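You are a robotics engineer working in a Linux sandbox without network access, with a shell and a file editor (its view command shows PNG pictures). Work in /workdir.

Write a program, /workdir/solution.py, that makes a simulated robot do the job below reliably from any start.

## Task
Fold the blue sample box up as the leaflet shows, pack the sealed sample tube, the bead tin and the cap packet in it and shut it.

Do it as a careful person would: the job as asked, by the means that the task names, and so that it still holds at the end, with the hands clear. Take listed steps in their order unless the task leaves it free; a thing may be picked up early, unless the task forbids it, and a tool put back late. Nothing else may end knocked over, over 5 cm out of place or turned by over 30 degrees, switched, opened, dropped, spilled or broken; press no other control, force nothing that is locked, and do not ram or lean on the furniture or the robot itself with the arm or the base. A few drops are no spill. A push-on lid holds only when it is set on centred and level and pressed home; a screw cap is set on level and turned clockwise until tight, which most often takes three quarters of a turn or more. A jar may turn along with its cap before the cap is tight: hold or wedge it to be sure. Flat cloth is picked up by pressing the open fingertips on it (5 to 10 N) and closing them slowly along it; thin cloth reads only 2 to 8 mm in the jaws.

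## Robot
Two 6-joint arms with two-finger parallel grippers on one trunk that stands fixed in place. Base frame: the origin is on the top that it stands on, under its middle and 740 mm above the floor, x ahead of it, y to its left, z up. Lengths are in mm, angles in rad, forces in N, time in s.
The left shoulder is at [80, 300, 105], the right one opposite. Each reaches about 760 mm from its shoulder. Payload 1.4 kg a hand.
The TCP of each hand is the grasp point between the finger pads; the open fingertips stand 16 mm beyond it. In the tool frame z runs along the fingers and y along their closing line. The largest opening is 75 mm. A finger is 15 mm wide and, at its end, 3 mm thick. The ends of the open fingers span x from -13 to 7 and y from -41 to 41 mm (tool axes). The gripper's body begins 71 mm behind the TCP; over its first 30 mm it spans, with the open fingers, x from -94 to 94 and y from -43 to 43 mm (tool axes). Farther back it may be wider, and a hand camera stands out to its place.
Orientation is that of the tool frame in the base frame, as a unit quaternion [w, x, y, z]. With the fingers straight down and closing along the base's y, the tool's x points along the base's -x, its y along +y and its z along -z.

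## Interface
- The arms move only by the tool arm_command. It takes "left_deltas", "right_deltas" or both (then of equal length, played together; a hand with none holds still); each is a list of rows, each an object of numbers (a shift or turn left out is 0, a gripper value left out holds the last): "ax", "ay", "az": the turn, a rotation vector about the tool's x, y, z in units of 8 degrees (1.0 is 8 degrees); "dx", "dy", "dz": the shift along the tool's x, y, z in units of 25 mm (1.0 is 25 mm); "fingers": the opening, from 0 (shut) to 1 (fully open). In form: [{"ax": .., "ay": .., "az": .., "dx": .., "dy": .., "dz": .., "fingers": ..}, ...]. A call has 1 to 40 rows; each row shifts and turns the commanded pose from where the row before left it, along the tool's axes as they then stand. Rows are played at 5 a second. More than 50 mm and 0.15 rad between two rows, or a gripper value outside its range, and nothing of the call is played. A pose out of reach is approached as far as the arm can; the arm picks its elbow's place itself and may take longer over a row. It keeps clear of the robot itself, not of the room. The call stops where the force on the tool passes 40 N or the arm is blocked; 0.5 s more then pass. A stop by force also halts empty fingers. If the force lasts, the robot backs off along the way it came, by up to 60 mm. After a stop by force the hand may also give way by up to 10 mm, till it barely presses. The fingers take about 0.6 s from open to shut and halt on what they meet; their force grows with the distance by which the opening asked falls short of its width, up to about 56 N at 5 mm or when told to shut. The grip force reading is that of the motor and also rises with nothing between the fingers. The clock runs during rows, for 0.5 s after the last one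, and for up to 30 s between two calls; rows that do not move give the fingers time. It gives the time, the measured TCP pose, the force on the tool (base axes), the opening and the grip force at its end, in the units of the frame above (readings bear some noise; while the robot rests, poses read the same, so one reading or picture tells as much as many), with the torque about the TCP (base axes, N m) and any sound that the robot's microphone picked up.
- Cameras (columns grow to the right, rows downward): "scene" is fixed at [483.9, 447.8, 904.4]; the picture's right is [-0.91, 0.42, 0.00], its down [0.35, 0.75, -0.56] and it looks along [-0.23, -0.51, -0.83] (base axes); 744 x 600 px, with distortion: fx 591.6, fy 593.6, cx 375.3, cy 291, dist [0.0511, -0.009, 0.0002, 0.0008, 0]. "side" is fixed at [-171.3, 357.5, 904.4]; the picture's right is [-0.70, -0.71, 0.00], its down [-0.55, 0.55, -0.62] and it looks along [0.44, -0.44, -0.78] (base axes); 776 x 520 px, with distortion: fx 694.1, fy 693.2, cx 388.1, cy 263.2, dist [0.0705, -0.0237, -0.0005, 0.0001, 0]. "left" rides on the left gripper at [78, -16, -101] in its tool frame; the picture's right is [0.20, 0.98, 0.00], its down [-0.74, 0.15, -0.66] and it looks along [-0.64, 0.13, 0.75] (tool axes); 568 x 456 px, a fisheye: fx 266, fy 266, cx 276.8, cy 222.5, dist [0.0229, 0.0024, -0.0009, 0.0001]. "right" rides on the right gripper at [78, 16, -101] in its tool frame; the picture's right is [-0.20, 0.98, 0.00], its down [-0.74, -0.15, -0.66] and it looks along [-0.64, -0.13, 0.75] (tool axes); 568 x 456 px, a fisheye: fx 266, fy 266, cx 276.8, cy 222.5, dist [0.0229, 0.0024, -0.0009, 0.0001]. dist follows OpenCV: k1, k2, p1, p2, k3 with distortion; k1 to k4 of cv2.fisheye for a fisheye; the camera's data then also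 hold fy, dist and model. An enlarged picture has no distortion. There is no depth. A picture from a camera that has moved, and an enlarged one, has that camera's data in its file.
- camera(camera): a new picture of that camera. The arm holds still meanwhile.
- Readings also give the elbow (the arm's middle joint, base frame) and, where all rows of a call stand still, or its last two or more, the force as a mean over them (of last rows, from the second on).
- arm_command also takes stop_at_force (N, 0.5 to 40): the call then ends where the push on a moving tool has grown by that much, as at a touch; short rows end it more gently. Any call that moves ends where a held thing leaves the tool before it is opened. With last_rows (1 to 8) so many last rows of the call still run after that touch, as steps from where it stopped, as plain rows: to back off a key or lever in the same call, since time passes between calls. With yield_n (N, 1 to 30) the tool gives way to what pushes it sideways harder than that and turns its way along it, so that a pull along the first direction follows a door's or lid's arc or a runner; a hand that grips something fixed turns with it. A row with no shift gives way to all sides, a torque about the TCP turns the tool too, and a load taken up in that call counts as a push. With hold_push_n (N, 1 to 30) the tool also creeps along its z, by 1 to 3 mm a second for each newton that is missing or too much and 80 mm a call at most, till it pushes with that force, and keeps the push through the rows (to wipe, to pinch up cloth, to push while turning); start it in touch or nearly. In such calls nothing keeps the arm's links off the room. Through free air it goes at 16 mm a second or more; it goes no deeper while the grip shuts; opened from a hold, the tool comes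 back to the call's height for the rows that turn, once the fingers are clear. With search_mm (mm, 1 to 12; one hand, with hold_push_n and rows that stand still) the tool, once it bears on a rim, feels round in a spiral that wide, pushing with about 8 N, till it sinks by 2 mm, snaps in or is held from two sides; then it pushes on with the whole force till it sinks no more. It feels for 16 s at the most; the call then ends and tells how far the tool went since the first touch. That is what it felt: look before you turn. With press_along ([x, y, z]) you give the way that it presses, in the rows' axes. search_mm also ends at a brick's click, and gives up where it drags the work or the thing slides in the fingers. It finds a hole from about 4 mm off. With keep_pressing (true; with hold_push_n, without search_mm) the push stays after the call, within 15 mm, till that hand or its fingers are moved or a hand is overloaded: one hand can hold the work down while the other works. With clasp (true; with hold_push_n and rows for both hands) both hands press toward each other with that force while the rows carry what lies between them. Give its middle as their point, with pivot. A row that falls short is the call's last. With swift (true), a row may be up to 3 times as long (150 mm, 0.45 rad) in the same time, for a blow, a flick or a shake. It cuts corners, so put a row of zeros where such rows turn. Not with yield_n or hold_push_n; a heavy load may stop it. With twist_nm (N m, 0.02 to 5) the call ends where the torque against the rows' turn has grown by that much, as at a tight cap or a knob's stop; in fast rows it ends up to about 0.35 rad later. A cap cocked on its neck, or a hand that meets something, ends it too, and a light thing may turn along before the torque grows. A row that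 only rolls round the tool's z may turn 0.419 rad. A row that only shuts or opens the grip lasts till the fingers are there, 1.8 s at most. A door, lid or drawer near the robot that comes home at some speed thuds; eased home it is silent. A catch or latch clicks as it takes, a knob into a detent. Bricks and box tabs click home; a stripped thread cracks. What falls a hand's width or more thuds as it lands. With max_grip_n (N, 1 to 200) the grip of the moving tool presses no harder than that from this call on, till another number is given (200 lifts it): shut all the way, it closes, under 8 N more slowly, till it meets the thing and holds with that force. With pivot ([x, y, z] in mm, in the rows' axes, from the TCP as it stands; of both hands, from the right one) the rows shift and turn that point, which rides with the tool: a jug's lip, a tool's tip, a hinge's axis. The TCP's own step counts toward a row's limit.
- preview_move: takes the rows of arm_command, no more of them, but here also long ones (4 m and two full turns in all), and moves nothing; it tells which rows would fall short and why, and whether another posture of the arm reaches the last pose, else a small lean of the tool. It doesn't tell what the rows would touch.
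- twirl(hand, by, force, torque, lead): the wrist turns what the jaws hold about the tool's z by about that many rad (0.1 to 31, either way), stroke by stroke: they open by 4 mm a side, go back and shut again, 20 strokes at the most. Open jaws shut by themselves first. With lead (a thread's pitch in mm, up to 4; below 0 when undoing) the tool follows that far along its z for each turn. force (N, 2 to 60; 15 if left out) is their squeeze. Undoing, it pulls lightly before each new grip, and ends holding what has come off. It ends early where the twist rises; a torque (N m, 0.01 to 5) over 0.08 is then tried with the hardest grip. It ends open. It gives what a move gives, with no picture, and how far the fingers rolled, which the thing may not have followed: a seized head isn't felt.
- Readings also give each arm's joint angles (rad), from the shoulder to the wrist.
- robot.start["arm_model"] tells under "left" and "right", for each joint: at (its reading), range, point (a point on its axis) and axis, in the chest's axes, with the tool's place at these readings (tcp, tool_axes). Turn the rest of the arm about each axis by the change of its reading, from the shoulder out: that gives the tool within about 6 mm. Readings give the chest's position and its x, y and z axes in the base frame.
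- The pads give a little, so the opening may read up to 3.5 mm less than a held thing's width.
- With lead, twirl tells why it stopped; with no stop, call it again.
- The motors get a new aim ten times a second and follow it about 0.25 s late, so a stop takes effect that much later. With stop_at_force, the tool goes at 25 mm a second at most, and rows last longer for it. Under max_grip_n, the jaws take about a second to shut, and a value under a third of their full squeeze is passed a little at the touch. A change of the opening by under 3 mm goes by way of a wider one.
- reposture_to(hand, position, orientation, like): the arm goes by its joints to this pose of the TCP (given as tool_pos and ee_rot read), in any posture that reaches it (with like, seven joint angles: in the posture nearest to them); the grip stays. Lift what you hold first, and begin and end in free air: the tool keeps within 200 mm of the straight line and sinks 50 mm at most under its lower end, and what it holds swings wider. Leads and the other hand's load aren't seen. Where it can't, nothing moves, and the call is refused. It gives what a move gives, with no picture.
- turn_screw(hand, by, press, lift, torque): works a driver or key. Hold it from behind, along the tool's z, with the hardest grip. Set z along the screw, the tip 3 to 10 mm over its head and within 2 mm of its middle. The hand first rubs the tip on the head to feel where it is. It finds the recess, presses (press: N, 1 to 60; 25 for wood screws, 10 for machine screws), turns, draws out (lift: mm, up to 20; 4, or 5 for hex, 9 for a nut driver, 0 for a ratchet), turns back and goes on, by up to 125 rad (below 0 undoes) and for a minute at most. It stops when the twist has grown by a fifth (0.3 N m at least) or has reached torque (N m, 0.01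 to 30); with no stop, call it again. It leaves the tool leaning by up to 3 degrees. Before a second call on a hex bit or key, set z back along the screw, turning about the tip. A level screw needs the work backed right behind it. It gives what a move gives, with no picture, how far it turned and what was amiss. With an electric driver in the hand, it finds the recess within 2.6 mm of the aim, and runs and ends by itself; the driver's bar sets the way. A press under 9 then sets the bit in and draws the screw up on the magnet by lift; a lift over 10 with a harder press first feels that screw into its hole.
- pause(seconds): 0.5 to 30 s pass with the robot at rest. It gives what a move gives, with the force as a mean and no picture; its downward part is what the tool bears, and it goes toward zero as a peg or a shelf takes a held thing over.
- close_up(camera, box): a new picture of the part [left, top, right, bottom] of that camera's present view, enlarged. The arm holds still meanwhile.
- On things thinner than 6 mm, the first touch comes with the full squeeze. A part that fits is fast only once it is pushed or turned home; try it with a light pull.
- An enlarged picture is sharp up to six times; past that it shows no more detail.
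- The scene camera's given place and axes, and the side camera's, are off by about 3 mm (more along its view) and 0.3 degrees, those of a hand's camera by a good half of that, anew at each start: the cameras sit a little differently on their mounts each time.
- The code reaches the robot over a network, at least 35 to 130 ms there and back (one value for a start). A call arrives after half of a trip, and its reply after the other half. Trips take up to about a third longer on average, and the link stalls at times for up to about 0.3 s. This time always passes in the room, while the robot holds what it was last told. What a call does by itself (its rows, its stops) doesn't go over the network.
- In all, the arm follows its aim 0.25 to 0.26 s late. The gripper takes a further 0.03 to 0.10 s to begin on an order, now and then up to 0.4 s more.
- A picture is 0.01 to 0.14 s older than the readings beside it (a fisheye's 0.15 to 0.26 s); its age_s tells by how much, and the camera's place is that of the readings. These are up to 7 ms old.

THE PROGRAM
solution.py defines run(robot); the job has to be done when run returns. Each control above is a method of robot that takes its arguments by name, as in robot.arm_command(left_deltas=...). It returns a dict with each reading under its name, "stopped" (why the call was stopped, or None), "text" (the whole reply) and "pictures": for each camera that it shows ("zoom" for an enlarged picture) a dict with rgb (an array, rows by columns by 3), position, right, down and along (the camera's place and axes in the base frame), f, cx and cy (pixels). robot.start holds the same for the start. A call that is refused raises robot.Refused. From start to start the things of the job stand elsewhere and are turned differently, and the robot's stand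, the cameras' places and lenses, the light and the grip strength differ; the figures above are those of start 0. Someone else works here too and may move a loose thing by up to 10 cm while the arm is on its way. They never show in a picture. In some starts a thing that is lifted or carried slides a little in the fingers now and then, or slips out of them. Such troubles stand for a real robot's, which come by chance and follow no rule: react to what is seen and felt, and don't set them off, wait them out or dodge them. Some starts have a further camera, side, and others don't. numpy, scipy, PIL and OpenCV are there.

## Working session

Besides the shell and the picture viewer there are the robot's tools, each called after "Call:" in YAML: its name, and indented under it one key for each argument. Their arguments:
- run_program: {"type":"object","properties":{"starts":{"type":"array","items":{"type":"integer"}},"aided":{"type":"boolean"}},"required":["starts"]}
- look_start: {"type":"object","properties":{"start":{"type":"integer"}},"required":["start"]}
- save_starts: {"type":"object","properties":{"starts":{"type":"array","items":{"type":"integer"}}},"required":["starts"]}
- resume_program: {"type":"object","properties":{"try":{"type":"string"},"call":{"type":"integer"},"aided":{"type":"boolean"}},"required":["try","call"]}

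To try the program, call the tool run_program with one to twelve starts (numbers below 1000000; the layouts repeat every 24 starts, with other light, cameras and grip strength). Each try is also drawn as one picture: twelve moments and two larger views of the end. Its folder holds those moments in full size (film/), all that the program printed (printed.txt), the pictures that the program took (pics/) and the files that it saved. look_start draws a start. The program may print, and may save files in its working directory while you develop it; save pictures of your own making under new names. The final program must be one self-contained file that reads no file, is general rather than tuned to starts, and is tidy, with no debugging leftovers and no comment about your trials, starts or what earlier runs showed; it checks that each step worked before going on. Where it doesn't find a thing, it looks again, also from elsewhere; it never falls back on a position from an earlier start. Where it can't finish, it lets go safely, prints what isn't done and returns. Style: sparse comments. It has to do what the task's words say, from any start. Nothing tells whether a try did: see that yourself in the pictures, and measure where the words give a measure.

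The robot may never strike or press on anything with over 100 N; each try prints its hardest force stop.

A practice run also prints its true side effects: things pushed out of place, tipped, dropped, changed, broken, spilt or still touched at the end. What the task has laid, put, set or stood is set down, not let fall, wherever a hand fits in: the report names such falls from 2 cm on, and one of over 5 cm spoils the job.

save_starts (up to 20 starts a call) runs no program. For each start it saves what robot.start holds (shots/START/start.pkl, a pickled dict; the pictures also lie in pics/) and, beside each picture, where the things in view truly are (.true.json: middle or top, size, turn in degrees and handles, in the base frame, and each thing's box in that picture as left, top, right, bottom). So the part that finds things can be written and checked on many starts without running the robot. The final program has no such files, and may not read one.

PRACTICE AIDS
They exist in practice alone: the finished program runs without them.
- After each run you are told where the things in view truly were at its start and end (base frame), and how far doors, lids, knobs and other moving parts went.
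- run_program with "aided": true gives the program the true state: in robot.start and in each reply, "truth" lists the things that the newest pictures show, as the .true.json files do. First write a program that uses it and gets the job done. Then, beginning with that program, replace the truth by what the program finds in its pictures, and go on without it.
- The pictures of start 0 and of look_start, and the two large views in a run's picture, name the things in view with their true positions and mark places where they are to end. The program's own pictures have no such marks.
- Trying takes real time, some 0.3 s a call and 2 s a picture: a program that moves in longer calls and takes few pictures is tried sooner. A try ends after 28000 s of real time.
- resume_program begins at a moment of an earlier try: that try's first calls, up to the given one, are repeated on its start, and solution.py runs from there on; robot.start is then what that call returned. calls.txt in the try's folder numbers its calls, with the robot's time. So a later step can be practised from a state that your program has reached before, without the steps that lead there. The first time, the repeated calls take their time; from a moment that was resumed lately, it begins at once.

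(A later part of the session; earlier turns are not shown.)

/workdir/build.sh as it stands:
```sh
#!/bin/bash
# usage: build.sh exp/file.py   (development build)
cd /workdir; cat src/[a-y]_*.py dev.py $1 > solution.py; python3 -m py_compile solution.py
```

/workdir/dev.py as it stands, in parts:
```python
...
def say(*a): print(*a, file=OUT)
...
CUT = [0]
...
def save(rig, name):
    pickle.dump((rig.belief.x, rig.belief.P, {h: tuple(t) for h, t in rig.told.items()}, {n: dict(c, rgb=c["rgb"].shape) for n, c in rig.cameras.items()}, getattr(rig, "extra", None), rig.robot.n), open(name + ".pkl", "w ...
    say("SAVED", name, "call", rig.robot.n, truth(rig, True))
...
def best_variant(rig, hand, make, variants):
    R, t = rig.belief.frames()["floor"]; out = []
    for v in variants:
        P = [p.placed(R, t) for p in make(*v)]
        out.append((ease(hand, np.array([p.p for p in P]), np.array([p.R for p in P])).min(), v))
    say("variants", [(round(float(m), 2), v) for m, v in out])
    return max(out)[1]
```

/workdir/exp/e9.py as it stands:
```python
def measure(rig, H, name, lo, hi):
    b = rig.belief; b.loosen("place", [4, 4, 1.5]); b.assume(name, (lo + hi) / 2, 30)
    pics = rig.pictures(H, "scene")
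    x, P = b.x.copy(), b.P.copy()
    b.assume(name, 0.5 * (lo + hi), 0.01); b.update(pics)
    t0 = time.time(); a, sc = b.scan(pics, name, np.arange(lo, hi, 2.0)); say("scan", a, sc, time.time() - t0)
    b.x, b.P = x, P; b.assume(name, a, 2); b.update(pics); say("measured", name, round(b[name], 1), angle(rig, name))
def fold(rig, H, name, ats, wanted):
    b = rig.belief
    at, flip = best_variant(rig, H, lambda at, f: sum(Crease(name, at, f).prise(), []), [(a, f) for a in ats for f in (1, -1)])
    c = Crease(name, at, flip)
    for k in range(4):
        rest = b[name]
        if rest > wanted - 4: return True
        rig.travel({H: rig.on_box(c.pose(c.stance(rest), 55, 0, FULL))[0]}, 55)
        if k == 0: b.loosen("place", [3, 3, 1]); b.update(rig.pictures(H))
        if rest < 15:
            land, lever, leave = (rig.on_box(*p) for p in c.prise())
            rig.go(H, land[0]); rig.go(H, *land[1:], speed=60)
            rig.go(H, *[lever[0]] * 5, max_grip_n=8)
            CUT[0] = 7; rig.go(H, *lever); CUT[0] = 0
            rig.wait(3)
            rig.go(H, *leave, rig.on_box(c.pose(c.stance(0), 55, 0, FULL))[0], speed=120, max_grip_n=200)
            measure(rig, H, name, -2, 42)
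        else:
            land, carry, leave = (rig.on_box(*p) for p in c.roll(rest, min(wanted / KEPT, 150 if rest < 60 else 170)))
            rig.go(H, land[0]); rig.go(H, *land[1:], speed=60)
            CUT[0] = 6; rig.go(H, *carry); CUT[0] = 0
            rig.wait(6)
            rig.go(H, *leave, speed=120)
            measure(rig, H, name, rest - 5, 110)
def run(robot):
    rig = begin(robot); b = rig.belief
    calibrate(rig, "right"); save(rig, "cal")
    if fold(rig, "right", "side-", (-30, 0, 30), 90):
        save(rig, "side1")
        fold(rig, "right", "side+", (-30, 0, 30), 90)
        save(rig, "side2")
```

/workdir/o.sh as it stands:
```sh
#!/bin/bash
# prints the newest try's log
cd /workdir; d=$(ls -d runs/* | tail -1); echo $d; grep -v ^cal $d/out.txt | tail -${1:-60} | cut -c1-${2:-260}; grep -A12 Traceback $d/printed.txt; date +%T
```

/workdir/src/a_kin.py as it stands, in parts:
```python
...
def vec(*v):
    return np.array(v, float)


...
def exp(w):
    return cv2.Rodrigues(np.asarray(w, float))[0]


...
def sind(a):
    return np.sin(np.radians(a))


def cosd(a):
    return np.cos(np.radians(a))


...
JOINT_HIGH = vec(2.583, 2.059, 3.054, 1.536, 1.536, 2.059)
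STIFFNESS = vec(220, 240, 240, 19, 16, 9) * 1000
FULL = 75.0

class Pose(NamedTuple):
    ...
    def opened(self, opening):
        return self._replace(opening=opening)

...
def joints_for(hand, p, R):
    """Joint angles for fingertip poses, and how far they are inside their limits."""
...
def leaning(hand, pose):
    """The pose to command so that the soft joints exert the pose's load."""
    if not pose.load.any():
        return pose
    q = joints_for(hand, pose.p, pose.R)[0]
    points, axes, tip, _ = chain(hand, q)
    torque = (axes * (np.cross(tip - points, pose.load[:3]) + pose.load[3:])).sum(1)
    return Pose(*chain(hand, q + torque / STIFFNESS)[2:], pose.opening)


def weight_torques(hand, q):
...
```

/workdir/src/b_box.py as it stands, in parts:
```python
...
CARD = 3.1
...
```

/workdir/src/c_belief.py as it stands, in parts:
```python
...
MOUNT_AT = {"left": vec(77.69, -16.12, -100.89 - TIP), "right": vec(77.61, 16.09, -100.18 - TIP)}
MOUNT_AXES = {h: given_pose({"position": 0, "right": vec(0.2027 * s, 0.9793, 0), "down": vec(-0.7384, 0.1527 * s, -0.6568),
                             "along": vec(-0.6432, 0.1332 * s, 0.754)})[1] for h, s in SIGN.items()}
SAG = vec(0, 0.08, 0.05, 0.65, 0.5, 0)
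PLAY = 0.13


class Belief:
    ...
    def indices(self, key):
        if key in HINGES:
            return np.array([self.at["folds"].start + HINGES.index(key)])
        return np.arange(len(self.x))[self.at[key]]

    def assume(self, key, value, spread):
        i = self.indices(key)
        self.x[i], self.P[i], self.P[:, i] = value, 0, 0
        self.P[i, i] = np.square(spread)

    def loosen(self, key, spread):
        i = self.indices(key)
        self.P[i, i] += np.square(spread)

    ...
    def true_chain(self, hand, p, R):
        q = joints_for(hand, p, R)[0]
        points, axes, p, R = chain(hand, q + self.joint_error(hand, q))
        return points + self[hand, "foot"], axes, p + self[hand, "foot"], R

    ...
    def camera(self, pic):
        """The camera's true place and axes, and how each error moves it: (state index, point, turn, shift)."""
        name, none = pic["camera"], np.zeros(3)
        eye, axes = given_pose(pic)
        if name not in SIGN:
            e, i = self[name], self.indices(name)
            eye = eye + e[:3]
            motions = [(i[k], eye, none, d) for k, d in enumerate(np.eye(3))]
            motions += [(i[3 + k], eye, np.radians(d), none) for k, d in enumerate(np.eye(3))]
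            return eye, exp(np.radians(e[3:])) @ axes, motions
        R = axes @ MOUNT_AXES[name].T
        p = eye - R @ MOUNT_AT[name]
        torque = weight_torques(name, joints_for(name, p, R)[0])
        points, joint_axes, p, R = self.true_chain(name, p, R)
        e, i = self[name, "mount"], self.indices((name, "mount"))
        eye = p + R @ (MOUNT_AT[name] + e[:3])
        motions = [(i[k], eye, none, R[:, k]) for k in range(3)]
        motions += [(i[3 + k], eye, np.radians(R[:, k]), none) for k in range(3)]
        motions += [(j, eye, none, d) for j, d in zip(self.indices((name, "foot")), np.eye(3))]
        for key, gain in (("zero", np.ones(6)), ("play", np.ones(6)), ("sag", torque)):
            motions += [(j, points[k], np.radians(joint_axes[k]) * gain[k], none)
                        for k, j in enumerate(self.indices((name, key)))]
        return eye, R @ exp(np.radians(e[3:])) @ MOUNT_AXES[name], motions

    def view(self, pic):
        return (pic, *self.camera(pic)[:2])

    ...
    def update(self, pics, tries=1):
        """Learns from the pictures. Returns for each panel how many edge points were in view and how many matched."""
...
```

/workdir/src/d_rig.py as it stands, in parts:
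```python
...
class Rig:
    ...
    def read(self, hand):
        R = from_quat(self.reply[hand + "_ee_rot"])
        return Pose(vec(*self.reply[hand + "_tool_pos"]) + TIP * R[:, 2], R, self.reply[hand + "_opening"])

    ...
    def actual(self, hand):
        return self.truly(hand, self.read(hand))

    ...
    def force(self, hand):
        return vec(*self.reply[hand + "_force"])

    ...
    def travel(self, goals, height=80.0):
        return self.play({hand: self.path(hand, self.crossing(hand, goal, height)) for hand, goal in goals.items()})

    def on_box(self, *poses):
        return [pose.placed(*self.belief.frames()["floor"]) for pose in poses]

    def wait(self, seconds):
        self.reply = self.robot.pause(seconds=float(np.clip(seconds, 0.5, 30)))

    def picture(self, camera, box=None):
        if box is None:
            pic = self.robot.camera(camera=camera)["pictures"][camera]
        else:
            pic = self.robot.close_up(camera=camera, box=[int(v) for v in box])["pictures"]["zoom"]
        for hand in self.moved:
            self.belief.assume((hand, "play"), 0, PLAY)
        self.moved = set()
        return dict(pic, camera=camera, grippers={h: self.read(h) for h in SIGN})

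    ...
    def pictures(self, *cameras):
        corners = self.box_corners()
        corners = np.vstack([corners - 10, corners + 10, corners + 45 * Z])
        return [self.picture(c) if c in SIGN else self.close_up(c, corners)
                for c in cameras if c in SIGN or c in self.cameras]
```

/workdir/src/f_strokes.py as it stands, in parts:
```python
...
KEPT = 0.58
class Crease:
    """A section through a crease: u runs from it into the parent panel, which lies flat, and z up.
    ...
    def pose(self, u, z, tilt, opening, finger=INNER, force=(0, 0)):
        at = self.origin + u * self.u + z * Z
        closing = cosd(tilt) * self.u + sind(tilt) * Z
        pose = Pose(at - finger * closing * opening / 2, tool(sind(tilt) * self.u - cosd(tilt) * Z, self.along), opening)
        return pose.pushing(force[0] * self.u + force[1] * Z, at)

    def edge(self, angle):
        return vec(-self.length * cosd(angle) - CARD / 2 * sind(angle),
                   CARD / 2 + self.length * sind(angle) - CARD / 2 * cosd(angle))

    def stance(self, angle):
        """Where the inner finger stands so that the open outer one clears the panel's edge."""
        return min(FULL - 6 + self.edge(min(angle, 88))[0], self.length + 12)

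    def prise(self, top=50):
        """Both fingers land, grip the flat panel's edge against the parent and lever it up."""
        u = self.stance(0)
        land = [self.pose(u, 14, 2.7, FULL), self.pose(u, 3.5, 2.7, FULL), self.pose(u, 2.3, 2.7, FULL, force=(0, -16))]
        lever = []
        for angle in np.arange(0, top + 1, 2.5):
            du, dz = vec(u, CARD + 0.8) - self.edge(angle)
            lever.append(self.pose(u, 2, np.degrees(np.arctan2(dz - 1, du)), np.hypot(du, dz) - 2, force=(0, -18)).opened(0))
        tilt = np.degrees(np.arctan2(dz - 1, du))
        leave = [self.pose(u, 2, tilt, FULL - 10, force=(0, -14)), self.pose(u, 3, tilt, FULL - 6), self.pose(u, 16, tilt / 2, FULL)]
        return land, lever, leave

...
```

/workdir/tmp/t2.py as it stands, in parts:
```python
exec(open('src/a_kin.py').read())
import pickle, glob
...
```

```bash
cd /workdir && ./o.sh 120 190
```

```text
runs/027_start9
   seen ['right'] [241 215] [ 265.1 -185.6 -176.3]  0.0s
force 8 t 2.7 [ 269. -196. -176.]
   down B [-47.8  -2.2] A [26.7  1.2] F [ 3.6 16.6] o 74.6 g 0.0 angle 0.0 
   shut B [-41.6  -2.5] A [25.   0.3] F [-2.5 22.7] o 66.7 g 10.5 angle 0.6 
   up B [-40.5   2.1] A [25.9  0.2] F [-1.7 22.6] o 66.5 g 9.4 angle 7.0 
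   2 s B [-40.5   2.3] A [25.9  0.3] F [-3.2 22.8] o 66.5 g 8.8 angle 7.0 
force 12 t 2.7 [ 270. -196. -176.]
   down B [-48.1  -2.2] A [26.5  0.9] F [ 4.3 19.2] o 74.6 g 0.0 angle 0.5 
   shut B [-41.5  -2.2] A [25.7  0.3] F [-2.5 22.2] o 67.2 g 13.5 angle 1.1 
   up B [-40.2   1.7] A [26.8  0.1] F [-2.7 23.6] o 67.0 g 11.9 angle 7.0 
   2 s B [-40.2   1.8] A [26.8  0.2] F [-2.  22.4] o 67.0 g 11.8 angle 7.1 
force 16 t 2.7 [ 271. -196. -176.]
   down B [-47.7  -2.3] A [26.6  0.8] F [ 3.8 20.2] o 74.4 g 0.0 angle 0.5 
   shut B [-40.9  -2.4] A [26.8  0.4] F [-2.4 23.6] o 67.7 g 14.5 angle 0.7 
   up B [-40.1   1.9] A [27.3  0.4] F [-3.5 23.2] o 67.4 g 13.0 angle 6.8 
   2 s B [-40.1   1.9] A [27.3  0.4] F [-3.1 21.8] o 67.4 g 13.0 angle 6.8 
force 5 t 2.7 [ 272. -196. -176.]
   down B [-47.7  -2.4] A [26.6  1.2] F [ 3.9 19.7] o 74.4 g 0.0 angle 1.3 
   shut B [-40.5  -2.3] A [25.5  0.1] F [-2.3 22.4] o 66.0 g 3.2 angle 1.4 
   up B [-39.    1.6] A [26.8 -0.2] F [-2.4 24.2] o 65.8 g 4.4 angle 7.5 
   2 s B [-39.    1.7] A [26.8 -0.1] F [-2.1 23.3] o 65.8 g 5.2 angle 7.5 
force 12 t 4.5 [ 272. -196. -176.]
   down B [-47.3  -2.7] A [26.8  3. ] F [ 4.6 24.3] o 74.4 g 0.1 angle 0.4 
   shut B [-41.9  -3.9] A [19.  -0.6] F [-0.4 25.1] o 61.0 g 13.1 angle 0.4 
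   up B [-41.2   2.8] A [19.3  0.1] F [-3.  22.9] o 60.5 g 11.5 angle 8.5 
   2 s B [-41.2   2.9] A [19.2  0.2] F [-2.5 22.4] o 60.5 g 11.1 angle 8.5 
force 16 t 4.5 [ 274. -196. -176.]
   down B [-47.3  -2.8] A [26.9  2.5] F [ 4.5 22.2] o 74.4 g 0.1 angle 0.3 
   shut B [-41.1  -3.6] A [18.9 -0.6] F [-1.  24.2] o 60.0 g 11.6 angle 0.4 
   up B [-40.    2.6] A [19.5  0. ] F [-2.1 24. ] o 59.5 g 12.1 angle 8.2 
   2 s B [-39.9   2.3] A [19.4 -0.2] F [-1.3 23.9] o 59.3 g 14.9 angle 8.1 
force 20 t 6 [ 274. -197. -176.]
   down B [-47.2  -3.5] A [26.9  3.6] F [ 4.6 25.6] o 74.4 g 0.0 angle 0.4 
   shut B [-41.7  -4.3] A [10.3 -1.1] F [-2.  22.7] o 52.1 g 16.3 angle 0.3 
   up B [-40.9   3.3] A [10.6 -0.2] F [-3.4 22.6] o 51.6 g 18.4 angle 9.6 
   2 s B [-40.8   3.4] A [10.5 -0. ] F [-2.8 21.1] o 51.4 g 17.6 angle 9.6 
force 8 t 2.7 [ 273. -198. -176.]
   down B [-46.4  -2.1] A [28.1  1. ] F [ 4.6 18.7] o 74.6 g 0.1 angle 0.1 
   shut B [-41.9  -2.1] A [27.6  0.4] F [-2.7 22.5] o 69.6 g 10.8 angle 0.5 
   up B [-39.9   1.6] A [29.5 -0.5] F [-2.6 23.4] o 69.4 g 9.5 angle 7.4 
   2 s B [-39.9   1.6] A [29.5 -0.5] F [-3.2 23.4] o 69.4 g 9.0 angle 7.4 
force 12 t 2.7 [ 274. -198. -176.]
   down B [-46.4  -2.3] A [27.9  1. ] F [ 3.4 19.7] o 74.4 g 0.0 angle 0.5 
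   shut B [-41.4  -2.8] A [27.5  0.1] F [-2.1 23.1] o 68.9 g 11.3 angle 0.3 
   up B [-39.    1.6] A [29.4 -0.3] F [-2.4 24.4] o 68.4 g 10.2 angle 7.4 
   2 s B [-39.6   2.2] A [28.7  0.2] F [-1.9 24.1] o 68.4 g 9.6 angle 7.3 
force 16 t 4.5 [ 275. -198. -176.]
   down B [-46.1  -3. ] A [28.1  2.4] F [ 5.4 22.3] o 74.4 g 0.0 angle 0.4 
   shut B [-43.   -3.3] A [19.3 -0.3] F [-2.1 22.2] o 62.4 g 14.6 angle 0.2 
   up B [-41.5   3.1] A [20.3  0.1] F [-2.5 22.2] o 61.9 g 11.9 angle 8.6 
   2 s B [-41.3   2.9] A [20.4 -0.1] F [-2.4 22.4] o 61.7 g 14.7 angle 8.6 
15:03:38
```

```bash
cd /workdir && sed -i 's/max_grip_n=8/max_grip_n=15/; s/rig = begin(robot); b = rig.belief/rig = restore(robot, "026_start9\/cal"); b = rig.belief/; /calibrate(rig, "right")/d' exp/e9.py && python3 - <<'E'
s=open('/workdir/exp/e9.py').read()
s=s.replace('''        fold(rig, "right", "side+", (-30, 0, 30), 90)
        save(rig, "side2")''','''        fold(rig, "right", "wing-", (186,), 90)
        fold(rig, "right", "flap", (-20, 0, 20), 90)''')
open('/workdir/exp/e9.py','w').write(s)
s=open('/workdir/src/f_strokes.py').read()
s=s.replace("np.hypot(du, dz) - 2, force=(0, -18))","np.hypot(du, dz) - 2, force=(0, -20))")
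open('/workdir/src/f_strokes.py','w').write(s)
E
./build.sh exp/e9.py
```

```text
(no output)
```

Call:
resume_program:
  try: "026_start9"
  call: 8
  aided: true

```text
start 9: the program ran to its end; ended at 100 s after 50 calls; force stops 0; side effects: none; picture: runs/028_start9/film.png
truly, at the start (base frame, mm): blue sample box middle [269.0, -196.0, 2.0], turned -176.0 degrees; sealed sample tube middle [282.0, 241.0, 21.0], turned -37.0 degrees; blue sample box inside top [269.0, -197.0, 3.0], turned -176.0 degrees; bead tin middle [191.0, 189.0, 18.0], turned -37.0 degrees; cap packet middle [258.0, 139.0, 18.0], turned -33.0 degrees; blue sample box left back ear middle [377.0, -279.0, 2.0], turned to 0.0 degrees (shut 90.0, open 0.0); blue sample box left lid wing middle [374.0, -368.0, 2.0], turned to 0.0 degrees (shut 90.0, open 0.0); blue sample box left side middle [372.0, -189.0, 2.0], turned to 0.0 degrees (shut 90.0, open 0.0); blue sample box back wall middle [275.0, -286.0, 2.0], turned to -0.0 degrees (shut 90.0, open 0.0); blue sample box lid middle [281.0, -372.0, 2.0], turned to 0.0 degrees (shut 90.0, open 0.0); sample board middle [251.0, 200.0, 7.0], turned -37.0 degrees; blue sample box lid flap middle [286.0, -452.0, 2.0], turned to 0.0 degrees (shut 90.0, open 0.0); blue sample box left front ear middle [365.0, -96.0, 2.0], turned to -0.0 degrees (shut 90.0, open 0.0); blue sample box right lid wing middle [188.0, -380.0, 2.0], turned to 0.0 degrees (shut 90.0, open 0.0); blue sample box right back ear middle [172.0, -292.0, 2.0], turned to 0.0 degrees (shut 90.0, open 0.0); blue sample box front wall middle [263.0, -105.0, 2.0], turned to -0.0 degrees (shut 90.0, open 0.0)
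truly, at the end (base frame, mm): blue sample box middle [252.0, -198.0, 2.0], turned -176.0 degrees; sealed sample tube middle [282.0, 241.0, 21.0], turned -37.0 degrees; blue sample box inside top [252.0, -199.0, 3.0], turned -176.0 degrees; bead tin middle [191.0, 189.0, 18.0], turned -37.0 degrees; cap packet middle [258.0, 139.0, 18.0], turned -33.0 degrees; blue sample box left side middle [354.0, -190.0, 8.0], turned to 18.0 degrees (shut 90.0, open 0.0); blue sample box left back ear middle [360.0, -280.0, 8.0], turned to 0.1 degrees (shut 90.0, open 0.0); blue sample box back wall middle [259.0, -288.0, 2.0], turned to 0.0 degrees (shut 90.0, open 0.0); blue sample box left front ear middle [347.0, -97.0, 8.0], turned to -0.0 degrees (shut 90.0, open 0.0); blue sample box front wall middle [245.0, -107.0, 2.0], turned to 0.3 degrees (shut 90.0, open 0.0); blue sample box left lid wing middle [358.0, -369.0, 2.0], turned to 0.0 degrees (shut 90.0, open 0.0); blue sample box wall top middle [243.0, -82.0, 2.0], turned to -0.0 degrees (shut 90.0, open 0.0); blue sample box lid middle [265.0, -373.0, 2.0], turned to -0.0 degrees (shut 90.0, open 0.0); blue sample box inner wall middle [242.0, -58.0, 2.0], turned to -0.0 degrees (shut 90.0, open 0.0); blue sample box right side middle [149.0, -205.0, 2.0], turned to 0.3 degrees (shut 90.0, open 0.0); blue sample box right back ear middle [156.0, -295.0, 2.0], turned to 0.1 degrees (shut 90.0, open 0.0)
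truly, parts that move: blue sample box left back ear turns from 90 (shut) to 0 (open) degrees: 0 at the start, 0 to 0.1 on the way, 0.1 at the end; blue sample box left lid wing turns from 90 (shut) to 0 (open) degrees: 0 at the start, 0 to 0 on the way, 0 at the end; blue sample box left side turns from 90 (shut) to 0 (open) degrees: 0 at the start, 0 to 39.3 on the way, 18 at the end; blue sample box back wall turns from 90 (shut) to 0 (open) degrees: -0 at the start, -0 to 0.3 on the way, 0 at the end; blue sample box lid turns from 90 (shut) to 0 (open) degrees: 0 at the start, -0.2 to 0 on the way, -0 at the end; blue sample box lid flap turns from 90 (shut) to 0 (open) degrees: 0 at the start, 0 to 0 on the way, 0 at the end; blue sample box left front ear turns from 90 (shut) to 0 (open) degrees: -0 at the start, -0 to -0 on the way, -0 at the end; blue sample box right lid wing turns from 90 (shut) to 0 (open) degrees: 0 at the start, 0 to 0 on the way, 0 at the end
```

```bash
cd /workdir && ./o.sh 200 170 | grep -v "seen\|scan"
```

```text
runs/028_start9
variants [(0.49, (-30, 1)), (0.13, (-30, -1)), (0.51, (0, 1)), (0.25, (0, -1)), (0.52, (30, 1)), (0.37, (30, -1))]
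15.8 #10 fold:877 |r [-91.4 29.8 55. ] d[ 0.9 -0.2 -0. ] r[-0. 0.2 -0.4] F[0 0 0] o74.9 g0 box 269 -196 -176 z2 t0  
16.8 #12 fold:881 |r [-92. 31.1 12.2] d[ 0.3 1.1 -0.1] r[0.1 0.1 0.2] F[1 0 0] o74.9 g0  
18.0 #13 fold:881 |r [-91.7 30.7 0.3] d[ 0.5 0.7 -0.2] r[ 0.3 -0.2 0. ] F[ 5 -1 20] o74.4 g0  
19.7 #14 fold:882 |r [-89.6 30.8 -0.6] d[-1.3 0.8 -1.2] r[ 0.3 -0. 0. ] F[-2 -2 23] o64.3 g13  
21.7 #15 fold:883 |r [-86.3 31.4 3.6] d[ 1.4 1.4 -2.3] r[ 0.1 -0.2 -0. ] F[-2 -2 25] o63.6 g9 side-=15  
24.4 #16 fold:883 |r [-86.9 31.6 10. ] d[-1.5 1.6 -1.7] r[ 0.3 0.7 -0.2] F[-1 -1 20] o55.2 g8 side-=30  
26.4 #17 fold:883 |r [-77.5 30. 8.5] d[ 3.7 0. -7.9] r[-0.5 -0.9 -0.5] F[-4 0 8] o24.5 g0 box 267 -195 -176 z2 t0 side-=10  
30.0 #18 wait box 268 -195 -176 z2 t0  
32.0 #19 fold:885 |r [-89.9 29.9 54.9] d[ 2.4 -0.1 -0.1] r[-0. 0. -0.2] F[1 0 0] o74.6 g0 box 261 -196 -176 z2 t0  
measured side- 10.2 10.5
34.0 #22 fold:877 |r [-90.8 29.7 54.8] d[ 1.1 -0.3 -0.2] r[ 0.1 -0. 0.1] F[ 0 0 -1] o74.6 g0  
34.8 #23 fold:881 |r [-92.6 29.1 13.1] d[-0.3 -0.9 0.8] r[-0. 0.2 -0.1] F[-1 0 0] o74.6 g0  
36.0 #24 fold:881 |r [-92.6 29. -0.8] d[-0.3 -1. -1.3] r[-0.1 0.1 -0.1] F[ 4 -1 16] o74.2 g0  
37.7 #25 fold:882 |r [-89.8 28.8 -1.3] d[-1.5 -1.2 -1.9] r[-0.5 0.2 -0.1] F[-2 -2 21] o63.4 g15  
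40.2 #26 fold:883 |r [-87.5 29.2 3.9] d[ 0.2 -0.8 -2.1] r[-0.2 -0. -0.1] F[-1 -1 21] o61.9 g14 side-=25  
42.8 #27 fold:883 |r [-86. 29.4 9. ] d[-0.7 -0.6 -2.7] r[-0.3 0.4 -0.4] F[-1 -1 19] o52.8 g4 box 260 -196 -176 z1 t0 side-=39  
44.8 #28 fold:883 |r [-81.1 27.4 11.1] d[ 0.1 -2.6 -5.3] r[-1. -0.3 -0.4] F[-4 0 12] o38.9 g11 box 248 -197 -175 z2 t0  
48.4 #29 wait  
50.4 #30 fold:885 |r [-91.2 31.1 54.8] d[ 1.1 1.1 -0.2] r[ 0. -0. -0.2] F[ 1 0 -1] o74.9 g0 box 242 -199 -175 z2 t0 side-=17  
measured side- 16.8 17.0
52.4 #33 fold:877 |r [-90.5 31. 53.7] d[ 0.5 1. -1.3] r[ 0. -0. 0.1] F[-1 0 -1] o74.9 g0  
53.3 #34 fold:889 |r [-91.6 30.9 14.7] d[-0.6 0.9 0.7] r[-0.2 0.2 0.1] F[0 0 1] o74.9 g0  
54.5 #35 fold:889 |r [-90.3 29.7 0.5] d[ 0.7 -0.3 -1.8] r[-0.2 -0.3 0.1] F[-2 -2 20] o74.9 g0  
56.4 #36 fold:890 |r [-83.4 31.3 5.3] d[ 2.9 1.3 -2.6] r[ 0.1 -0.9 -0.1] F[-1 -2 24] o67.7 g4 side-=26  
58.7 #37 fold:890 |r [-77.7 32.2 9.5] d[ 4.8 2.2 -4.6] r[ 0.3 -0.7 -0.5] F[ 2 -1 25] o62.6 g0 box 243 -199 -175 z2 t0 side-=18  
61.0 #38 fold:890 |r [-73.3 32.5 11.7] d[ 5. 2.5 -4.7] r[ 0.3 -0.9 -0.5] F[ 2 0 23] o56.9 g0 box 244 -199 -175 z2 t0  
62.9 #39 fold:890 |r [-66. 32.3 7.1] d[ 4.3 2.3 -4.6] r[ 0.5 -0.5 -0.6] F[ 1 0 21] o38.2 g0 box 245 -198 -175 z2 t0  
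65.2 #40 fold:890 |r [-58.6 32.3 1.6] d[ 3.1 2.3 -5.2] r[-0.1 -0.5 -0.6] F[ 0 -1 21] o18.2 g0 box 247 -198 -175 z2 t0  
66.4 #41 fold:890 |r [-56.7 32.5 0.2] d[ 2.9 2.5 -5.4] r[-0. -0.2 -0.7] F[ 2 -2 21] o13.2 g0  
73.1 #42 wait  
75.3 #43 fold:892 |r [-90.2 30.6 48.3] d[ 0.8 0.6 -1.7] r[0.1 0.1 0. ] F[ 2 1 -1] o74.6 g0  
measured side- 17.8 17.9
77.6 #46 fold:877 |r [-90.7 30.3 53.9] d[ 0.1 0.3 -1.1] r[0.1 0.1 0.2] F[1 0 0] o74.6 g0  
78.5 #47 fold:889 |r [-89.5 29.6 14.4] d[ 1.2 -0.4 0.4] r[ 0.1 -0. 0.3] F[-1 0 1] o74.6 g0  
79.7 #48 fold:889 |r [-89.1 28.4 -0.1] d[ 1.6 -1.6 -2.4] r[-0.5 -0.2 0.2] F[-2 -1 19] o74.4 g0  
81.5 #49 fold:890 |r [-84.1 29.4 5.2] d[ 1.9 -0.6 -2.7] r[-0.1 -0.8 -0.2] F[ 0 -3 23] o67.9 g4 side-=27  
83.9 #50 fold:890 |r [-77.4 30.6 9.2] d[ 4.9 0.6 -4.8] r[-0.3 -0.8 -0.4] F[ 2 -1 23] o62.4 g0 box 248 -198 -176 z2 t0 side-=18  
86.2 #51 fold:890 |r [-71.9 31.6 10. ] d[ 6.2 1.6 -6.3] r[-0.1 -1. -0.5] F[ 3 -1 24] o56.6 g0 box 249 -198 -176 z2 t0  
88.0 #52 fold:890 |r [-63.9 31.6 4.8] d[ 5. 1.6 -6.2] r[-0.2 -0.8 -0.7] F[ 2 -1 22] o35.5 g0 box 251 -198 -176 z2 t0  
89.9 #53 fold:890 |r [-57.1 30.1 0.6] d[ 4. 0.1 -6. ] r[-0.3 -0.5 -0.5] F[-1 -1 20] o16.8 g0 box 252 -197 -176 z2 t0  
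91.1 #54 fold:890 |r [-55.8 30.3 -0.6] d[ 3.6 0.3 -6.2] r[-0.2 -0.3 -0.5] F[ 0 -1 19] o13.9 g0  
97.7 #55 wait  
100.0 #56 fold:892 |r [-89.5 30.1 49.1] d[ 1.2 0.1 -0.9] r[-0.1 0.2 -0.2] F[1 1 0] o74.9 g0 box 252 -198 -176 z2 t0  
measured side- 18.1 18.0
15:07:08
```

```bash
cd /workdir && python3 - <<'E'
s=open('src/f_strokes.py').read()
i=s.index("    def stance")
s=s[:i]+'''    def stance(self, rest):
        """Where the inner finger stands so that the open outer one clears the panel's edge."""
        return min(FULL - 6 + self.edge(rest)[0], self.length + 3)

    def land(self, u):
        return [self.pose(u, 14, 2.6, FULL), self.pose(u, 3.5, 2.6, FULL), self.pose(u, 2.3, 2.6, FULL, force=(0, -16))]

    def lever(self, u, rest, angles):
        """The fingers squeeze the panel's edge toward the parent and lever it up, so that it does not slide on them."""
        poses, depth = [], self.edge(rest)[1] + 0.6
        for angle in angles:
            du, dz = vec(u, 2.6) - self.edge(angle)
            tilt = np.degrees(np.arctan2(dz, du) + np.arcsin(depth / np.hypot(du, dz)))
            poses.append(self.pose(u, 2.3, tilt, du * cosd(tilt) + dz * sind(tilt) - 2, force=(0, -26)))
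        return poses

    def carry(self, u, first, peak):
        """The outer finger pushes the raised panel over and presses it toward the parent."""
        poses = []
        for angle in np.linspace(first, peak, 2 + int((peak - first) / 6)):
            du, dz = vec(u, CARD) - self.edge(angle)
            tilt = max(-30, np.degrees(np.arctan2(dz + 0.45 * self.length * sind(angle), du - 0.45 * self.length * cosd(angle))))
            if angle + tilt < 90:
                opening = du * cosd(tilt) + dz * sind(tilt)
            else:
                opening = (u * sind(angle) + CARD / 2 * (1 + cosd(angle))) / sind(angle + tilt)
            poses.append(self.pose(u, 2.3, tilt, opening - 1.5, force=(0, -26)))
        return poses

    def leave(self, u, last):
        tilt = np.degrees(np.arcsin(last.R[:, 2] @ self.u))
        return [self.pose(u, 2.3, tilt, max(last.opening + 10, 45), force=(0, -20)),
                self.pose(u, 2.3, tilt * 0.7, FULL, force=(0, -14)), self.pose(u, 3.5, tilt * 0.6, FULL),
                self.pose(u, 12, tilt / 2, FULL), self.pose(u, 55, 0, FULL)]
'''
open('src/f_strokes.py','w').write(s)

s=open('src/c_belief.py').read()
s=s.replace('''        p = eye - R @ MOUNT_AT[name]
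        torque = weight_torques(name, joints_for(name, p, R)[0])
        points, joint_axes, p, R = self.true_chain(name, p, R)
        e, i = self[name, "mount"], self.indices((name, "mount"))
        eye = p + R @ (MOUNT_AT[name] + e[:3])
        motions = [(i[k], eye, none, R[:, k]) for k in range(3)]
        motions += [(i[3 + k], eye, np.radians(R[:, k]), none) for k in range(3)]
        motions += [(j, eye, none, d) for j, d in zip(self.indices((name, "foot")), np.eye(3))]
        for key, gain in (("zero", np.ones(6)), ("play", np.ones(6)), ("sag", torque)):
            motions += [(j, points[k], np.radians(joint_axes[k]) * gain[k], none)
                        for k, j in enumerate(self.indices((name, key)))]
        return eye, R @ exp(np.radians(e[3:])) @ MOUNT_AXES[name], motions
''','''        p, R, motions = self.arm(name, eye - R @ MOUNT_AT[name], R)
        e, i = self[name, "mount"], self.indices((name, "mount"))
        eye = p + R @ (MOUNT_AT[name] + e[:3])
        motions += [(i[k], eye, none, R[:, k]) for k in range(3)]
        motions += [(i[3 + k], eye, np.radians(R[:, k]), none) for k in range(3)]
        return eye, R @ exp(np.radians(e[3:])) @ MOUNT_AXES[name], motions

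    def arm(self, hand, p, R):
        """The true pose for a reading, and how each error moves it."""
        torque = weight_torques(hand, joints_for(hand, p, R)[0])
        points, axes, p, R = self.true_chain(hand, p, R)
        motions = [(j, p, np.zeros(3), d) for j, d in zip(self.indices((hand, "foot")), np.eye(3))]
        for key, gain in (("zero", np.ones(6)), ("play", np.ones(6)), ("sag", torque)):
            motions += [(j, points[k], np.radians(axes[k]) * gain[k], np.zeros(3))
                        for k, j in enumerate(self.indices((hand, key)))]
        return p, R, motions

    def touch(self, hand, reading, offset, height):
        """Learns that the point at this offset from the fingertips, in the tool's axes, is at this height."""
        p, R, motions = self.arm(hand, reading.p, reading.R)
        point, J = p + R @ offset, np.zeros(len(self.x))
        for i, at, w, v in motions:
            J[i] = (np.cross(w, point - at) + v)[2]
        if abs(height - point[2]) < 5:
            gain = self.P @ J / (J @ self.P @ J + 0.35 ** 2)
            self.x, self.P = self.x + gain * (height - point[2]), self.P - np.outer(gain, J @ self.P)
''')
open('src/c_belief.py','w').write(s)

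s=open('src/d_rig.py').read()
s=s.replace('''        for hand in self.moved:
            self.belief.assume((hand, "play"), 0, PLAY)
        self.moved = set()
        return dict''','''        self.settle()
        return dict''')
s=s.replace('''    def picture(self''','''    def settle(self):
        for hand in self.moved:
            self.belief.assume((hand, "play"), 0, PLAY)
        self.moved = set()

    def feel_card(self, hand):
        """Learns the hand's height from the higher fingertip, which presses on flat card."""
        self.settle()
        reading = self.read(hand)
        if self.force(hand)[2] > 9:
            self.belief.touch(hand, reading, Y * np.sign(self.actual(hand).R[2, 1]) * reading.opening / 2, CARD - 0.6)

    def picture(self''')
open('src/d_rig.py','w').write(s)

s=open('exp/e9.py').read()
i=s.index("def fold("); j=s.index("def run(")
s=s[:i]+'''def fold(rig, H, name, ats, wanted):
    b = rig.belief
    at, flip = best_variant(rig, H, lambda at, f: (lambda c: c.land(c.stance(0)) + c.lever(c.stance(0), 0, (0, 50)))(Crease(name, at, f)), [(a, f) for a in ats for f in (1, -1)])
    c = Crease(name, at, flip)
    go = lambda poses, **o: rig.go(H, *rig.on_box(*poses), **o)
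    for k in range(4):
        rest = b[name]; u = c.stance(rest)
        if rest > wanted - 4: return True
        rig.travel({H: rig.on_box(c.pose(u, 55, 0, FULL))[0]}, 55)
        if k == 0: b.loosen("place", [3, 3, 1]); b.update(rig.pictures(H))
        land = c.land(u); go(land[:1]); go(land[1:], speed=60); rig.feel_card(H)
        top = 50 if rest < 15 else 58
        if rest < 52:
            lever = c.lever(u, rest, np.arange(rest, top + 1, 2.5)); shut = [p.opened(0) for p in lever]
            go([shut[0]] * 4 + shut[:8], max_grip_n=13)
            CUT[0] = 7; go(shut[8:], max_grip_n=9); CUT[0] = 0
            last = lever[-1]
        if rest >= 15:
            carry = c.carry(u, max(rest, top), min(wanted / KEPT, 153 if u < c.length else 172)); last = carry[-1]
            CUT[0] = 6; go(carry, max_grip_n=200); CUT[0] = 0
        rig.wait(3 if rest < 15 else 6)
        go(c.leave(u, last), speed=120, max_grip_n=200)
        measure(rig, H, name, rest - 5, 42 if rest < 15 else 110)
'''+s[j:]
open('exp/e9.py','w').write(s)
E
./build.sh exp/e9.py
```

```text
(no output)
```

Call:
resume_program:
  try: "026_start9"
  call: 8
  aided: true

```text
start 9: the program ran to its end; ended at 100 s after 47 calls; force stops 0; side effects: none; picture: runs/029_start9/film.png
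truly, at the start (base frame, mm): blue sample box middle [269.0, -196.0, 2.0], turned -176.0 degrees; sealed sample tube middle [282.0, 241.0, 21.0], turned -37.0 degrees; blue sample box inside top [269.0, -197.0, 3.0], turned -176.0 degrees; bead tin middle [191.0, 189.0, 18.0], turned -37.0 degrees; cap packet middle [258.0, 139.0, 18.0], turned -33.0 degrees; blue sample box left back ear middle [377.0, -279.0, 2.0], turned to 0.0 degrees (shut 90.0, open 0.0); blue sample box left lid wing middle [374.0, -368.0, 2.0], turned to 0.0 degrees (shut 90.0, open 0.0); blue sample box left side middle [372.0, -189.0, 2.0], turned to 0.0 degrees (shut 90.0, open 0.0); blue sample box back wall middle [275.0, -286.0, 2.0], turned to -0.0 degrees (shut 90.0, open 0.0); blue sample box lid middle [281.0, -372.0, 2.0], turned to 0.0 degrees (shut 90.0, open 0.0); sample board middle [251.0, 200.0, 7.0], turned -37.0 degrees; blue sample box lid flap middle [286.0, -452.0, 2.0], turned to 0.0 degrees (shut 90.0, open 0.0); blue sample box left front ear middle [365.0, -96.0, 2.0], turned to -0.0 degrees (shut 90.0, open 0.0); blue sample box right lid wing middle [188.0, -380.0, 2.0], turned to 0.0 degrees (shut 90.0, open 0.0); blue sample box right back ear middle [172.0, -292.0, 2.0], turned to 0.0 degrees (shut 90.0, open 0.0); blue sample box front wall middle [263.0, -105.0, 2.0], turned to -0.0 degrees (shut 90.0, open 0.0)
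truly, at the end (base frame, mm): blue sample box middle [254.0, -197.0, 2.0], turned -177.0 degrees; sealed sample tube middle [282.0, 241.0, 21.0], turned -37.0 degrees; blue sample box inside top [254.0, -199.0, 3.0], turned -177.0 degrees; bead tin middle [191.0, 189.0, 18.0], turned -37.0 degrees; cap packet middle [258.0, 139.0, 18.0], turned -33.0 degrees; blue sample box left side middle [355.0, -191.0, 9.0], turned to 21.1 degrees (shut 90.0, open 0.0); blue sample box left back ear middle [360.0, -281.0, 9.0], turned to 0.2 degrees (shut 90.0, open 0.0); blue sample box left front ear middle [350.0, -99.0, 9.0], turned to 0.0 degrees (shut 90.0, open 0.0); blue sample box back wall middle [259.0, -288.0, 2.0], turned to 0.1 degrees (shut 90.0, open 0.0); blue sample box left lid wing middle [356.0, -371.0, 2.0], turned to 1.0 degrees (shut 90.0, open 0.0); blue sample box front wall middle [249.0, -106.0, 2.0], turned to 1.0 degrees (shut 90.0, open 0.0); blue sample box wall top middle [247.0, -81.0, 2.0], turned to -0.0 degrees (shut 90.0, open 0.0); blue sample box lid middle [263.0, -373.0, 2.0], turned to -0.1 degrees (shut 90.0, open 0.0); blue sample box inner wall middle [246.0, -57.0, 3.0], turned to 0.0 degrees (shut 90.0, open 0.0); sample board middle [251.0, 200.0, 7.0], turned -37.0 degrees; blue sample box right side middle [151.0, -203.0, 2.0], turned to 0.4 degrees (shut 90.0, open 0.0)
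truly, parts that move: blue sample box left back ear turns from 90 (shut) to 0 (open) degrees: 0 at the start, 0 to 0.2 on the way, 0.2 at the end; blue sample box left lid wing turns from 90 (shut) to 0 (open) degrees: 0 at the start, 0 to 1 on the way, 1 at the end; blue sample box left side turns from 90 (shut) to 0 (open) degrees: 0 at the start, 0 to 57.3 on the way, 21.1 at the end; blue sample box back wall turns from 90 (shut) to 0 (open) degrees: -0 at the start, -0 to 0.4 on the way, 0.1 at the end; blue sample box lid turns from 90 (shut) to 0 (open) degrees: 0 at the start, -0.3 to 0 on the way, -0.1 at the end; blue sample box lid flap turns from 90 (shut) to 0 (open) degrees: 0 at the start, 0 to 0 on the way, 0 at the end; blue sample box left front ear turns from 90 (shut) to 0 (open) degrees: -0 at the start, -0 to -0 on the way, 0 at the end; blue sample box right lid wing turns from 90 (shut) to 0 (open) degrees: 0 at the start, 0 to 0 on the way, 0 at the end
```

```bash
cd /workdir && ./o.sh 200 170 | grep -v "seen\|scan"
```

```text
runs/029_start9
variants [(0.49, (-30, 1)), (0.13, (-30, -1)), (0.51, (0, 1)), (0.25, (0, -1)), (0.52, (30, 1)), (0.37, (30, -1))]
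15.8 #10 fold:898 |r [-91.5 30.1 54.4] d[ 0.8 0.1 -0.6] r[-0.1 0.1 -0.2] F[1 0 0] o74.9 g0 box 269 -196 -176 z2 t0  
16.8 #12 fold:900 |r [-92. 31. 12.7] d[0.2 1. 0.4] r[-0. 0.2 -0.2] F[0 0 1] o74.9 g0  
18.1 #13 fold:900 |r [-91.6 30.5 0.2] d[ 0.6 0.5 -0.4] r[ 0.3 0. -0.1] F[ 4 0 19] o74.6 g0  
21.4 #14 fold:904 |r [-86.3 31.4 3.5] d[ 1.3 1.4 -3.4] r[-0. -0.4 -0.3] F[-2 -2 26] o64.8 g10 box 271 -196 -176 z2 t0 side-=17  
24.0 #15 fold:905 |r [-73.6 32.2 4.3] d[11.5 2.2 -8.3] r[ 0.1 -2.6 -0.7] F[ 2 -2 23] o38.4 g0 box 272 -195 -176 z2 t0 side-=6  
26.3 #16 fold:905 |r [-61.2 32.8 0.7] d[ 20.4 2.8 -16. ] r[-0.4 -4.9 -1. ] F[ 4 -1 18] o0.0 g24 box 278 -196 -177 z2 t0  
29.9 #17 wait  
32.2 #18 fold:911 |r [-91.8 30.9 55.1] d[0.5 0.9 0.1] r[ 0.2 0.1 -0.2] F[1 0 0] o74.9 g0 box 277 -196 -177 z2 t0  
measured side- 6.3 6.5
34.2 #21 fold:898 |r [-92.4 31.5 55.5] d[-0.2 1.5 0.5] r[0.1 0.2 0.3] F[0 0 0] o74.9 g0  
35.1 #22 fold:900 |r [-91.9 31.4 13.2] d[0.2 1.4 0.9] r[-0. 0.3 -0. ] F[ 0 -2 0] o74.9 g0  
36.3 #23 fold:900 |r [-91.7 30.7 -0.3] d[ 0.5 0.6 -0.9] r[ 0.1 -0.1 -0. ] F[ 5 -2 20] o74.4 g0  
39.6 #24 fold:904 |r [-86.2 31.8 3. ] d[ 0.9 1.8 -3.9] r[ 0.4 -0.3 -0.2] F[-2 -3 28] o63.8 g9 box 278 -196 -177 z2 t0 side-=23  
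41.6 #25 fold:905 |r [-82.3 31.6 7.3] d[ 2.1 1.6 -5. ] r[ 0.4 -0.3 -0.2] F[ 0 -1 25] o58.3 g6 side-=38  
42.9 #26 fold:905 |r [-82.2 31.9 8.9] d[ 0.6 1.9 -5.5] r[ 0.4 0.1 -0.3] F[-3 0 20] o53.3 g7 box 277 -196 -177 z2 t0 side-=44  
46.5 #27 wait  
48.5 #28 fold:911 |r [-91.3 32.3 56. ] d[0.9 2.3 1. ] r[-0. 0.3 -0.2] F[2 1 0] o74.4 g0 box 275 -196 -177 z2 t0 side-=20  
measured side- 19.9 19.8
50.4 #31 fold:898 |r [-90.2 31.6 55.8] d[0.1 1.6 0.8] r[ 0.2 0.2 -0.3] F[0 0 0] o74.4 g0  
51.2 #32 fold:900 |r [-90.9 30.7 14. ] d[-0.6 0.7 1.7] r[ 0.1 0.2 -0.3] F[0 0 0] o74.4 g0  
52.5 #33 fold:900 |r [-90.9 30. -0.5] d[-0.6 -0. -1.1] r[ 0.1 0.2 -0.1] F[ 2 -1 20] o73.9 g0  
55.7 #34 fold:904 |r [-82.8 31.4 2.1] d[ 1.6 1.4 -4.3] r[ 0.3 -0.3 -0.2] F[-2 -2 28] o62.9 g8 box 276 -196 -177 z2 t0 side-=37  
57.8 #35 fold:905 |r [-78.5 32.3 7. ] d[ 2.8 2.3 -4.1] r[ 0.3 -0.4 -0.4] F[ 2 -2 29] o57.6 g10 side-=54  
58.6 #36 fold:905 |r [-77.9 32.3 7.2] d[ 2.7 2.3 -4.5] r[ 0.3 -0.8 -0.6] F[ 1 -1 29] o57.1 g7 side-=56  
60.5 #37 fold:909 |r [-70.1 33. 9.3] d[ 2.8 3. -4.6] r[ 0.2 -0.3 -0.9] F[ 2 0 28] o45.6 g0 box 277 -196 -177 z2 t0 side-=25  
62.8 #38 fold:909 |r [-61.5 32.8 3.6] d[ 1.4 2.8 -4.5] r[-0.1 0.1 -0.8] F[ 1 -1 25] o22.1 g0 box 279 -196 -177 z2 t0  
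65.0 #39 fold:909 |r [-57.9 31.5 1.4] d[ 1.1 1.5 -4.5] r[ 0. 0.2 -0.6] F[ 0 -1 24] o13.4 g0  
71.6 #40 wait  
74.0 #41 fold:911 |r [-90.4 30.6 54.5] d[-0.1 0.6 -0.5] r[-0. 0.1 -0.2] F[1 1 0] o74.9 g0  
measured side- 25.1 24.9
76.2 #44 fold:898 |r [-88.8 31. 54.3] d[ 0.2 1. -0.7] r[-0.1 -0. 0.1] F[1 1 1] o74.9 g0  
77.0 #45 fold:900 |r [-89. 30.6 11.8] d[-0. 0.6 -0.5] r[ 0.2 0.3 -0.2] F[0 1 0] o74.9 g0  
78.3 #46 fold:900 |r [-88.5 30.1 0.4] d[ 0.4 0.1 -0.2] r[ 0.1 -0.1 -0.1] F[ 4 -2 22] o74.4 g0  
82.0 #47 fold:904 |r [-81.3 31.1 1.2] d[ 1.5 1.1 -4.9] r[ 0.3 -0.5 -0.2] F[-1 -1 28] o61.0 g12 box 280 -196 -177 z2 t0 side-=42  
84.4 #48 fold:905 |r [-77.3 31.9 5.2] d[ 2.7 1.9 -4.8] r[ 0.1 -0.4 -0.4] F[ 0 -1 27] o55.2 g7 side-=57  
86.2 #49 fold:909 |r [-74.4 30. 10. ] d[-2.3 0. -4.2] r[-0.5 0.9 -0.4] F[-3 0 19] o47.5 g1 box 270 -197 -176 z2 t0 side-=48  
88.6 #50 fold:909 |r [-75.2 29.4 12.1] d[-13.2 -0.6 3.7] r[ 0. 4. -0.5] F[-3 1 22] o29.0 g25 box 262 -197 -176 z2 t0 side-=45  
90.2 #51 fold:909 |r [-75.7 29.4 14.2] d[-17.8 -0.6 8.2] r[ 0.2 4.9 -0.5] F[-5 2 24] o24.0 g37 side-=47  
96.8 #52 wait box 262 -196 -176 z2 t0  
99.3 #53 fold:911 |r [-87.2 30.3 55.5] d[1.8 0.3 0.5] r[0.2 0.2 0.1] F[ 1 -1 -1] o74.9 g0 box 254 -197 -177 z2 t0 side-=21  
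measured side- 74.1 21.1
15:11:38
```

```bash
cd /workdir && python3 - <<'E'
s=open('src/a_kin.py').read()
s=s.replace('''STIFFNESS = vec(220, 240, 240, 19, 16, 9) * 1000
''','''SAG = vec(0, 0.08, 0.05, 0.65, 0.5, 0)
GIVE = (1 / vec(220, 240, 240, 19, 16, 9) + np.radians(SAG)) / 1000
''').replace("q + torque / STIFFNESS","q + torque * GIVE")
open('src/a_kin.py','w').write(s)
s=open('src/c_belief.py').read()
s=s.replace("SAG = vec(0, 0.08, 0.05, 0.65, 0.5, 0)\n","")
i=s.index("    def touch("); j=s.index("    def view(")
open('tmp/touch.txt','w').write(s[i:j])
s=s[:i]+s[j:]
open('src/c_belief.py','w').write(s)
s=open('src/d_rig.py').read()
i=s.index("    def settle("); j=s.index("    def picture(")
s=s[:i]+s[j:]
s=s.replace('''        self.settle()
''','''        for hand in self.moved:
            self.belief.assume((hand, "play"), 0, PLAY)
        self.moved = set()
''')
open('src/d_rig.py','w').write(s)

s=open('src/f_strokes.py').read()
i=s.index("    def land")
s=s[:i]+'''    def land(self, u):
        return [self.pose(u, 14, 2.6, FULL), self.pose(u, 4, 2.6, FULL), self.pose(u, CARD, 2.6, FULL, force=(0, -18))]

    def lever(self, u, rest, steepest):
        """The fingers squeeze the panel's edge toward the parent and lever it up, so that it does not slide on them."""
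        poses, depth, angle = [], self.edge(rest)[1] + 0.3, rest
        while True:
            du, dz = vec(u, CARD) - self.edge(angle)
            tilt = np.degrees(np.arctan2(dz, du) + np.arcsin(depth / np.hypot(du, dz)))
            poses.append(self.pose(u, CARD, tilt, du * cosd(tilt) + dz * sind(tilt) - 2, force=(0, -24)))
            if tilt < -steepest or angle > 88:
                return poses, angle
            angle += 3

    def carry(self, u, first, peak):
        """The outer finger pushes the raised panel over and presses it toward the parent."""
        poses = []
        for angle in np.linspace(first, peak, 2 + int((peak - first) / 7)):
            du, dz = vec(u, CARD) - self.edge(angle)
            tilt = max(-33, np.degrees(np.arctan2(dz + 0.45 * self.length * sind(angle), du - 0.45 * self.length * cosd(angle))))
            if angle + tilt < 90:
                opening = du * cosd(tilt) + dz * sind(tilt)
            else:
                opening = (u * sind(angle) + CARD / 2 * (1 + cosd(angle))) / sind(angle + tilt)
            poses.append(self.pose(u, CARD, tilt, opening - 2, force=(0, -24)))
        return poses

    def leave(self, u, last):
        tilt = np.degrees(np.arcsin(last.R[:, 2] @ self.u))
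        return [self.pose(u, CARD, tilt, max(last.opening + 10, 45), force=(0, -20)),
                self.pose(u, CARD, tilt * 0.7, FULL, force=(0, -14)), self.pose(u, 4, tilt * 0.6, FULL),
                self.pose(u, 12, tilt / 2, FULL), self.pose(u, 55, 0, FULL)]
'''
open('src/f_strokes.py','w').write(s)

s=open('exp/e9.py').read()
i=s.index("def fold("); j=s.index("def run(")
s=s[:i]+'''def fold(rig, H, name, ats, wanted):
    b = rig.belief
    at, flip = best_variant(rig, H, lambda at, f: (lambda c: c.land(c.stance(0)) + c.lever(c.stance(0), 0, 33)[0])(Crease(name, at, f)), [(a, f) for a in ats for f in (1, -1)])
    c = Crease(name, at, flip)
    go = lambda poses, **o: rig.go(H, *rig.on_box(*poses), **o)
    for k in range(5):
        rest = b[name]; u = c.stance(rest)
        if rest > wanted - 4: return True
        if k == 0:
            rig.travel({H: rig.on_box(c.pose(u, 55, 0, FULL))[0]}, 55)
            b.loosen("place", [3, 3, 1]); b.update(rig.pictures(H))
        land = c.land(u); go(land[:1]); go(land[1:], speed=60)
        top, held = rest, True
        if rest < 62:
            lever, top = c.lever(u, rest, 15 if rest < 2 else 33); shut = [p.opened(0) for p in lever]
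            go([shut[0]] * 3 + shut, max_grip_n=14 if rest < 2 else 10 if rest < 15 else 9)
            last = lever[-1]; short = last.opening - rig.reply[H + "_opening"]; say("top", top, "short", short)
            held = short < 10; u -= np.clip(short, -3, 10)
        if held and top > 72:
            carry = c.carry(u, top + 3, min(wanted / KEPT, 153 if u < c.length else 172)); last = carry[-1]
            CUT[0] = 6; go(carry, max_grip_n=200); CUT[0] = 0; top = 150
        if held and top > 35: rig.wait(3 if top < 100 else 6)
        go(c.leave(u, last), speed=120, max_grip_n=200)
        measure(rig, H, name, rest - 5, top * 0.65 + 8)
'''+s[j:]
open('exp/e9.py','w').write(s)
E
./build.sh exp/e9.py
```

```text
(no output)
```

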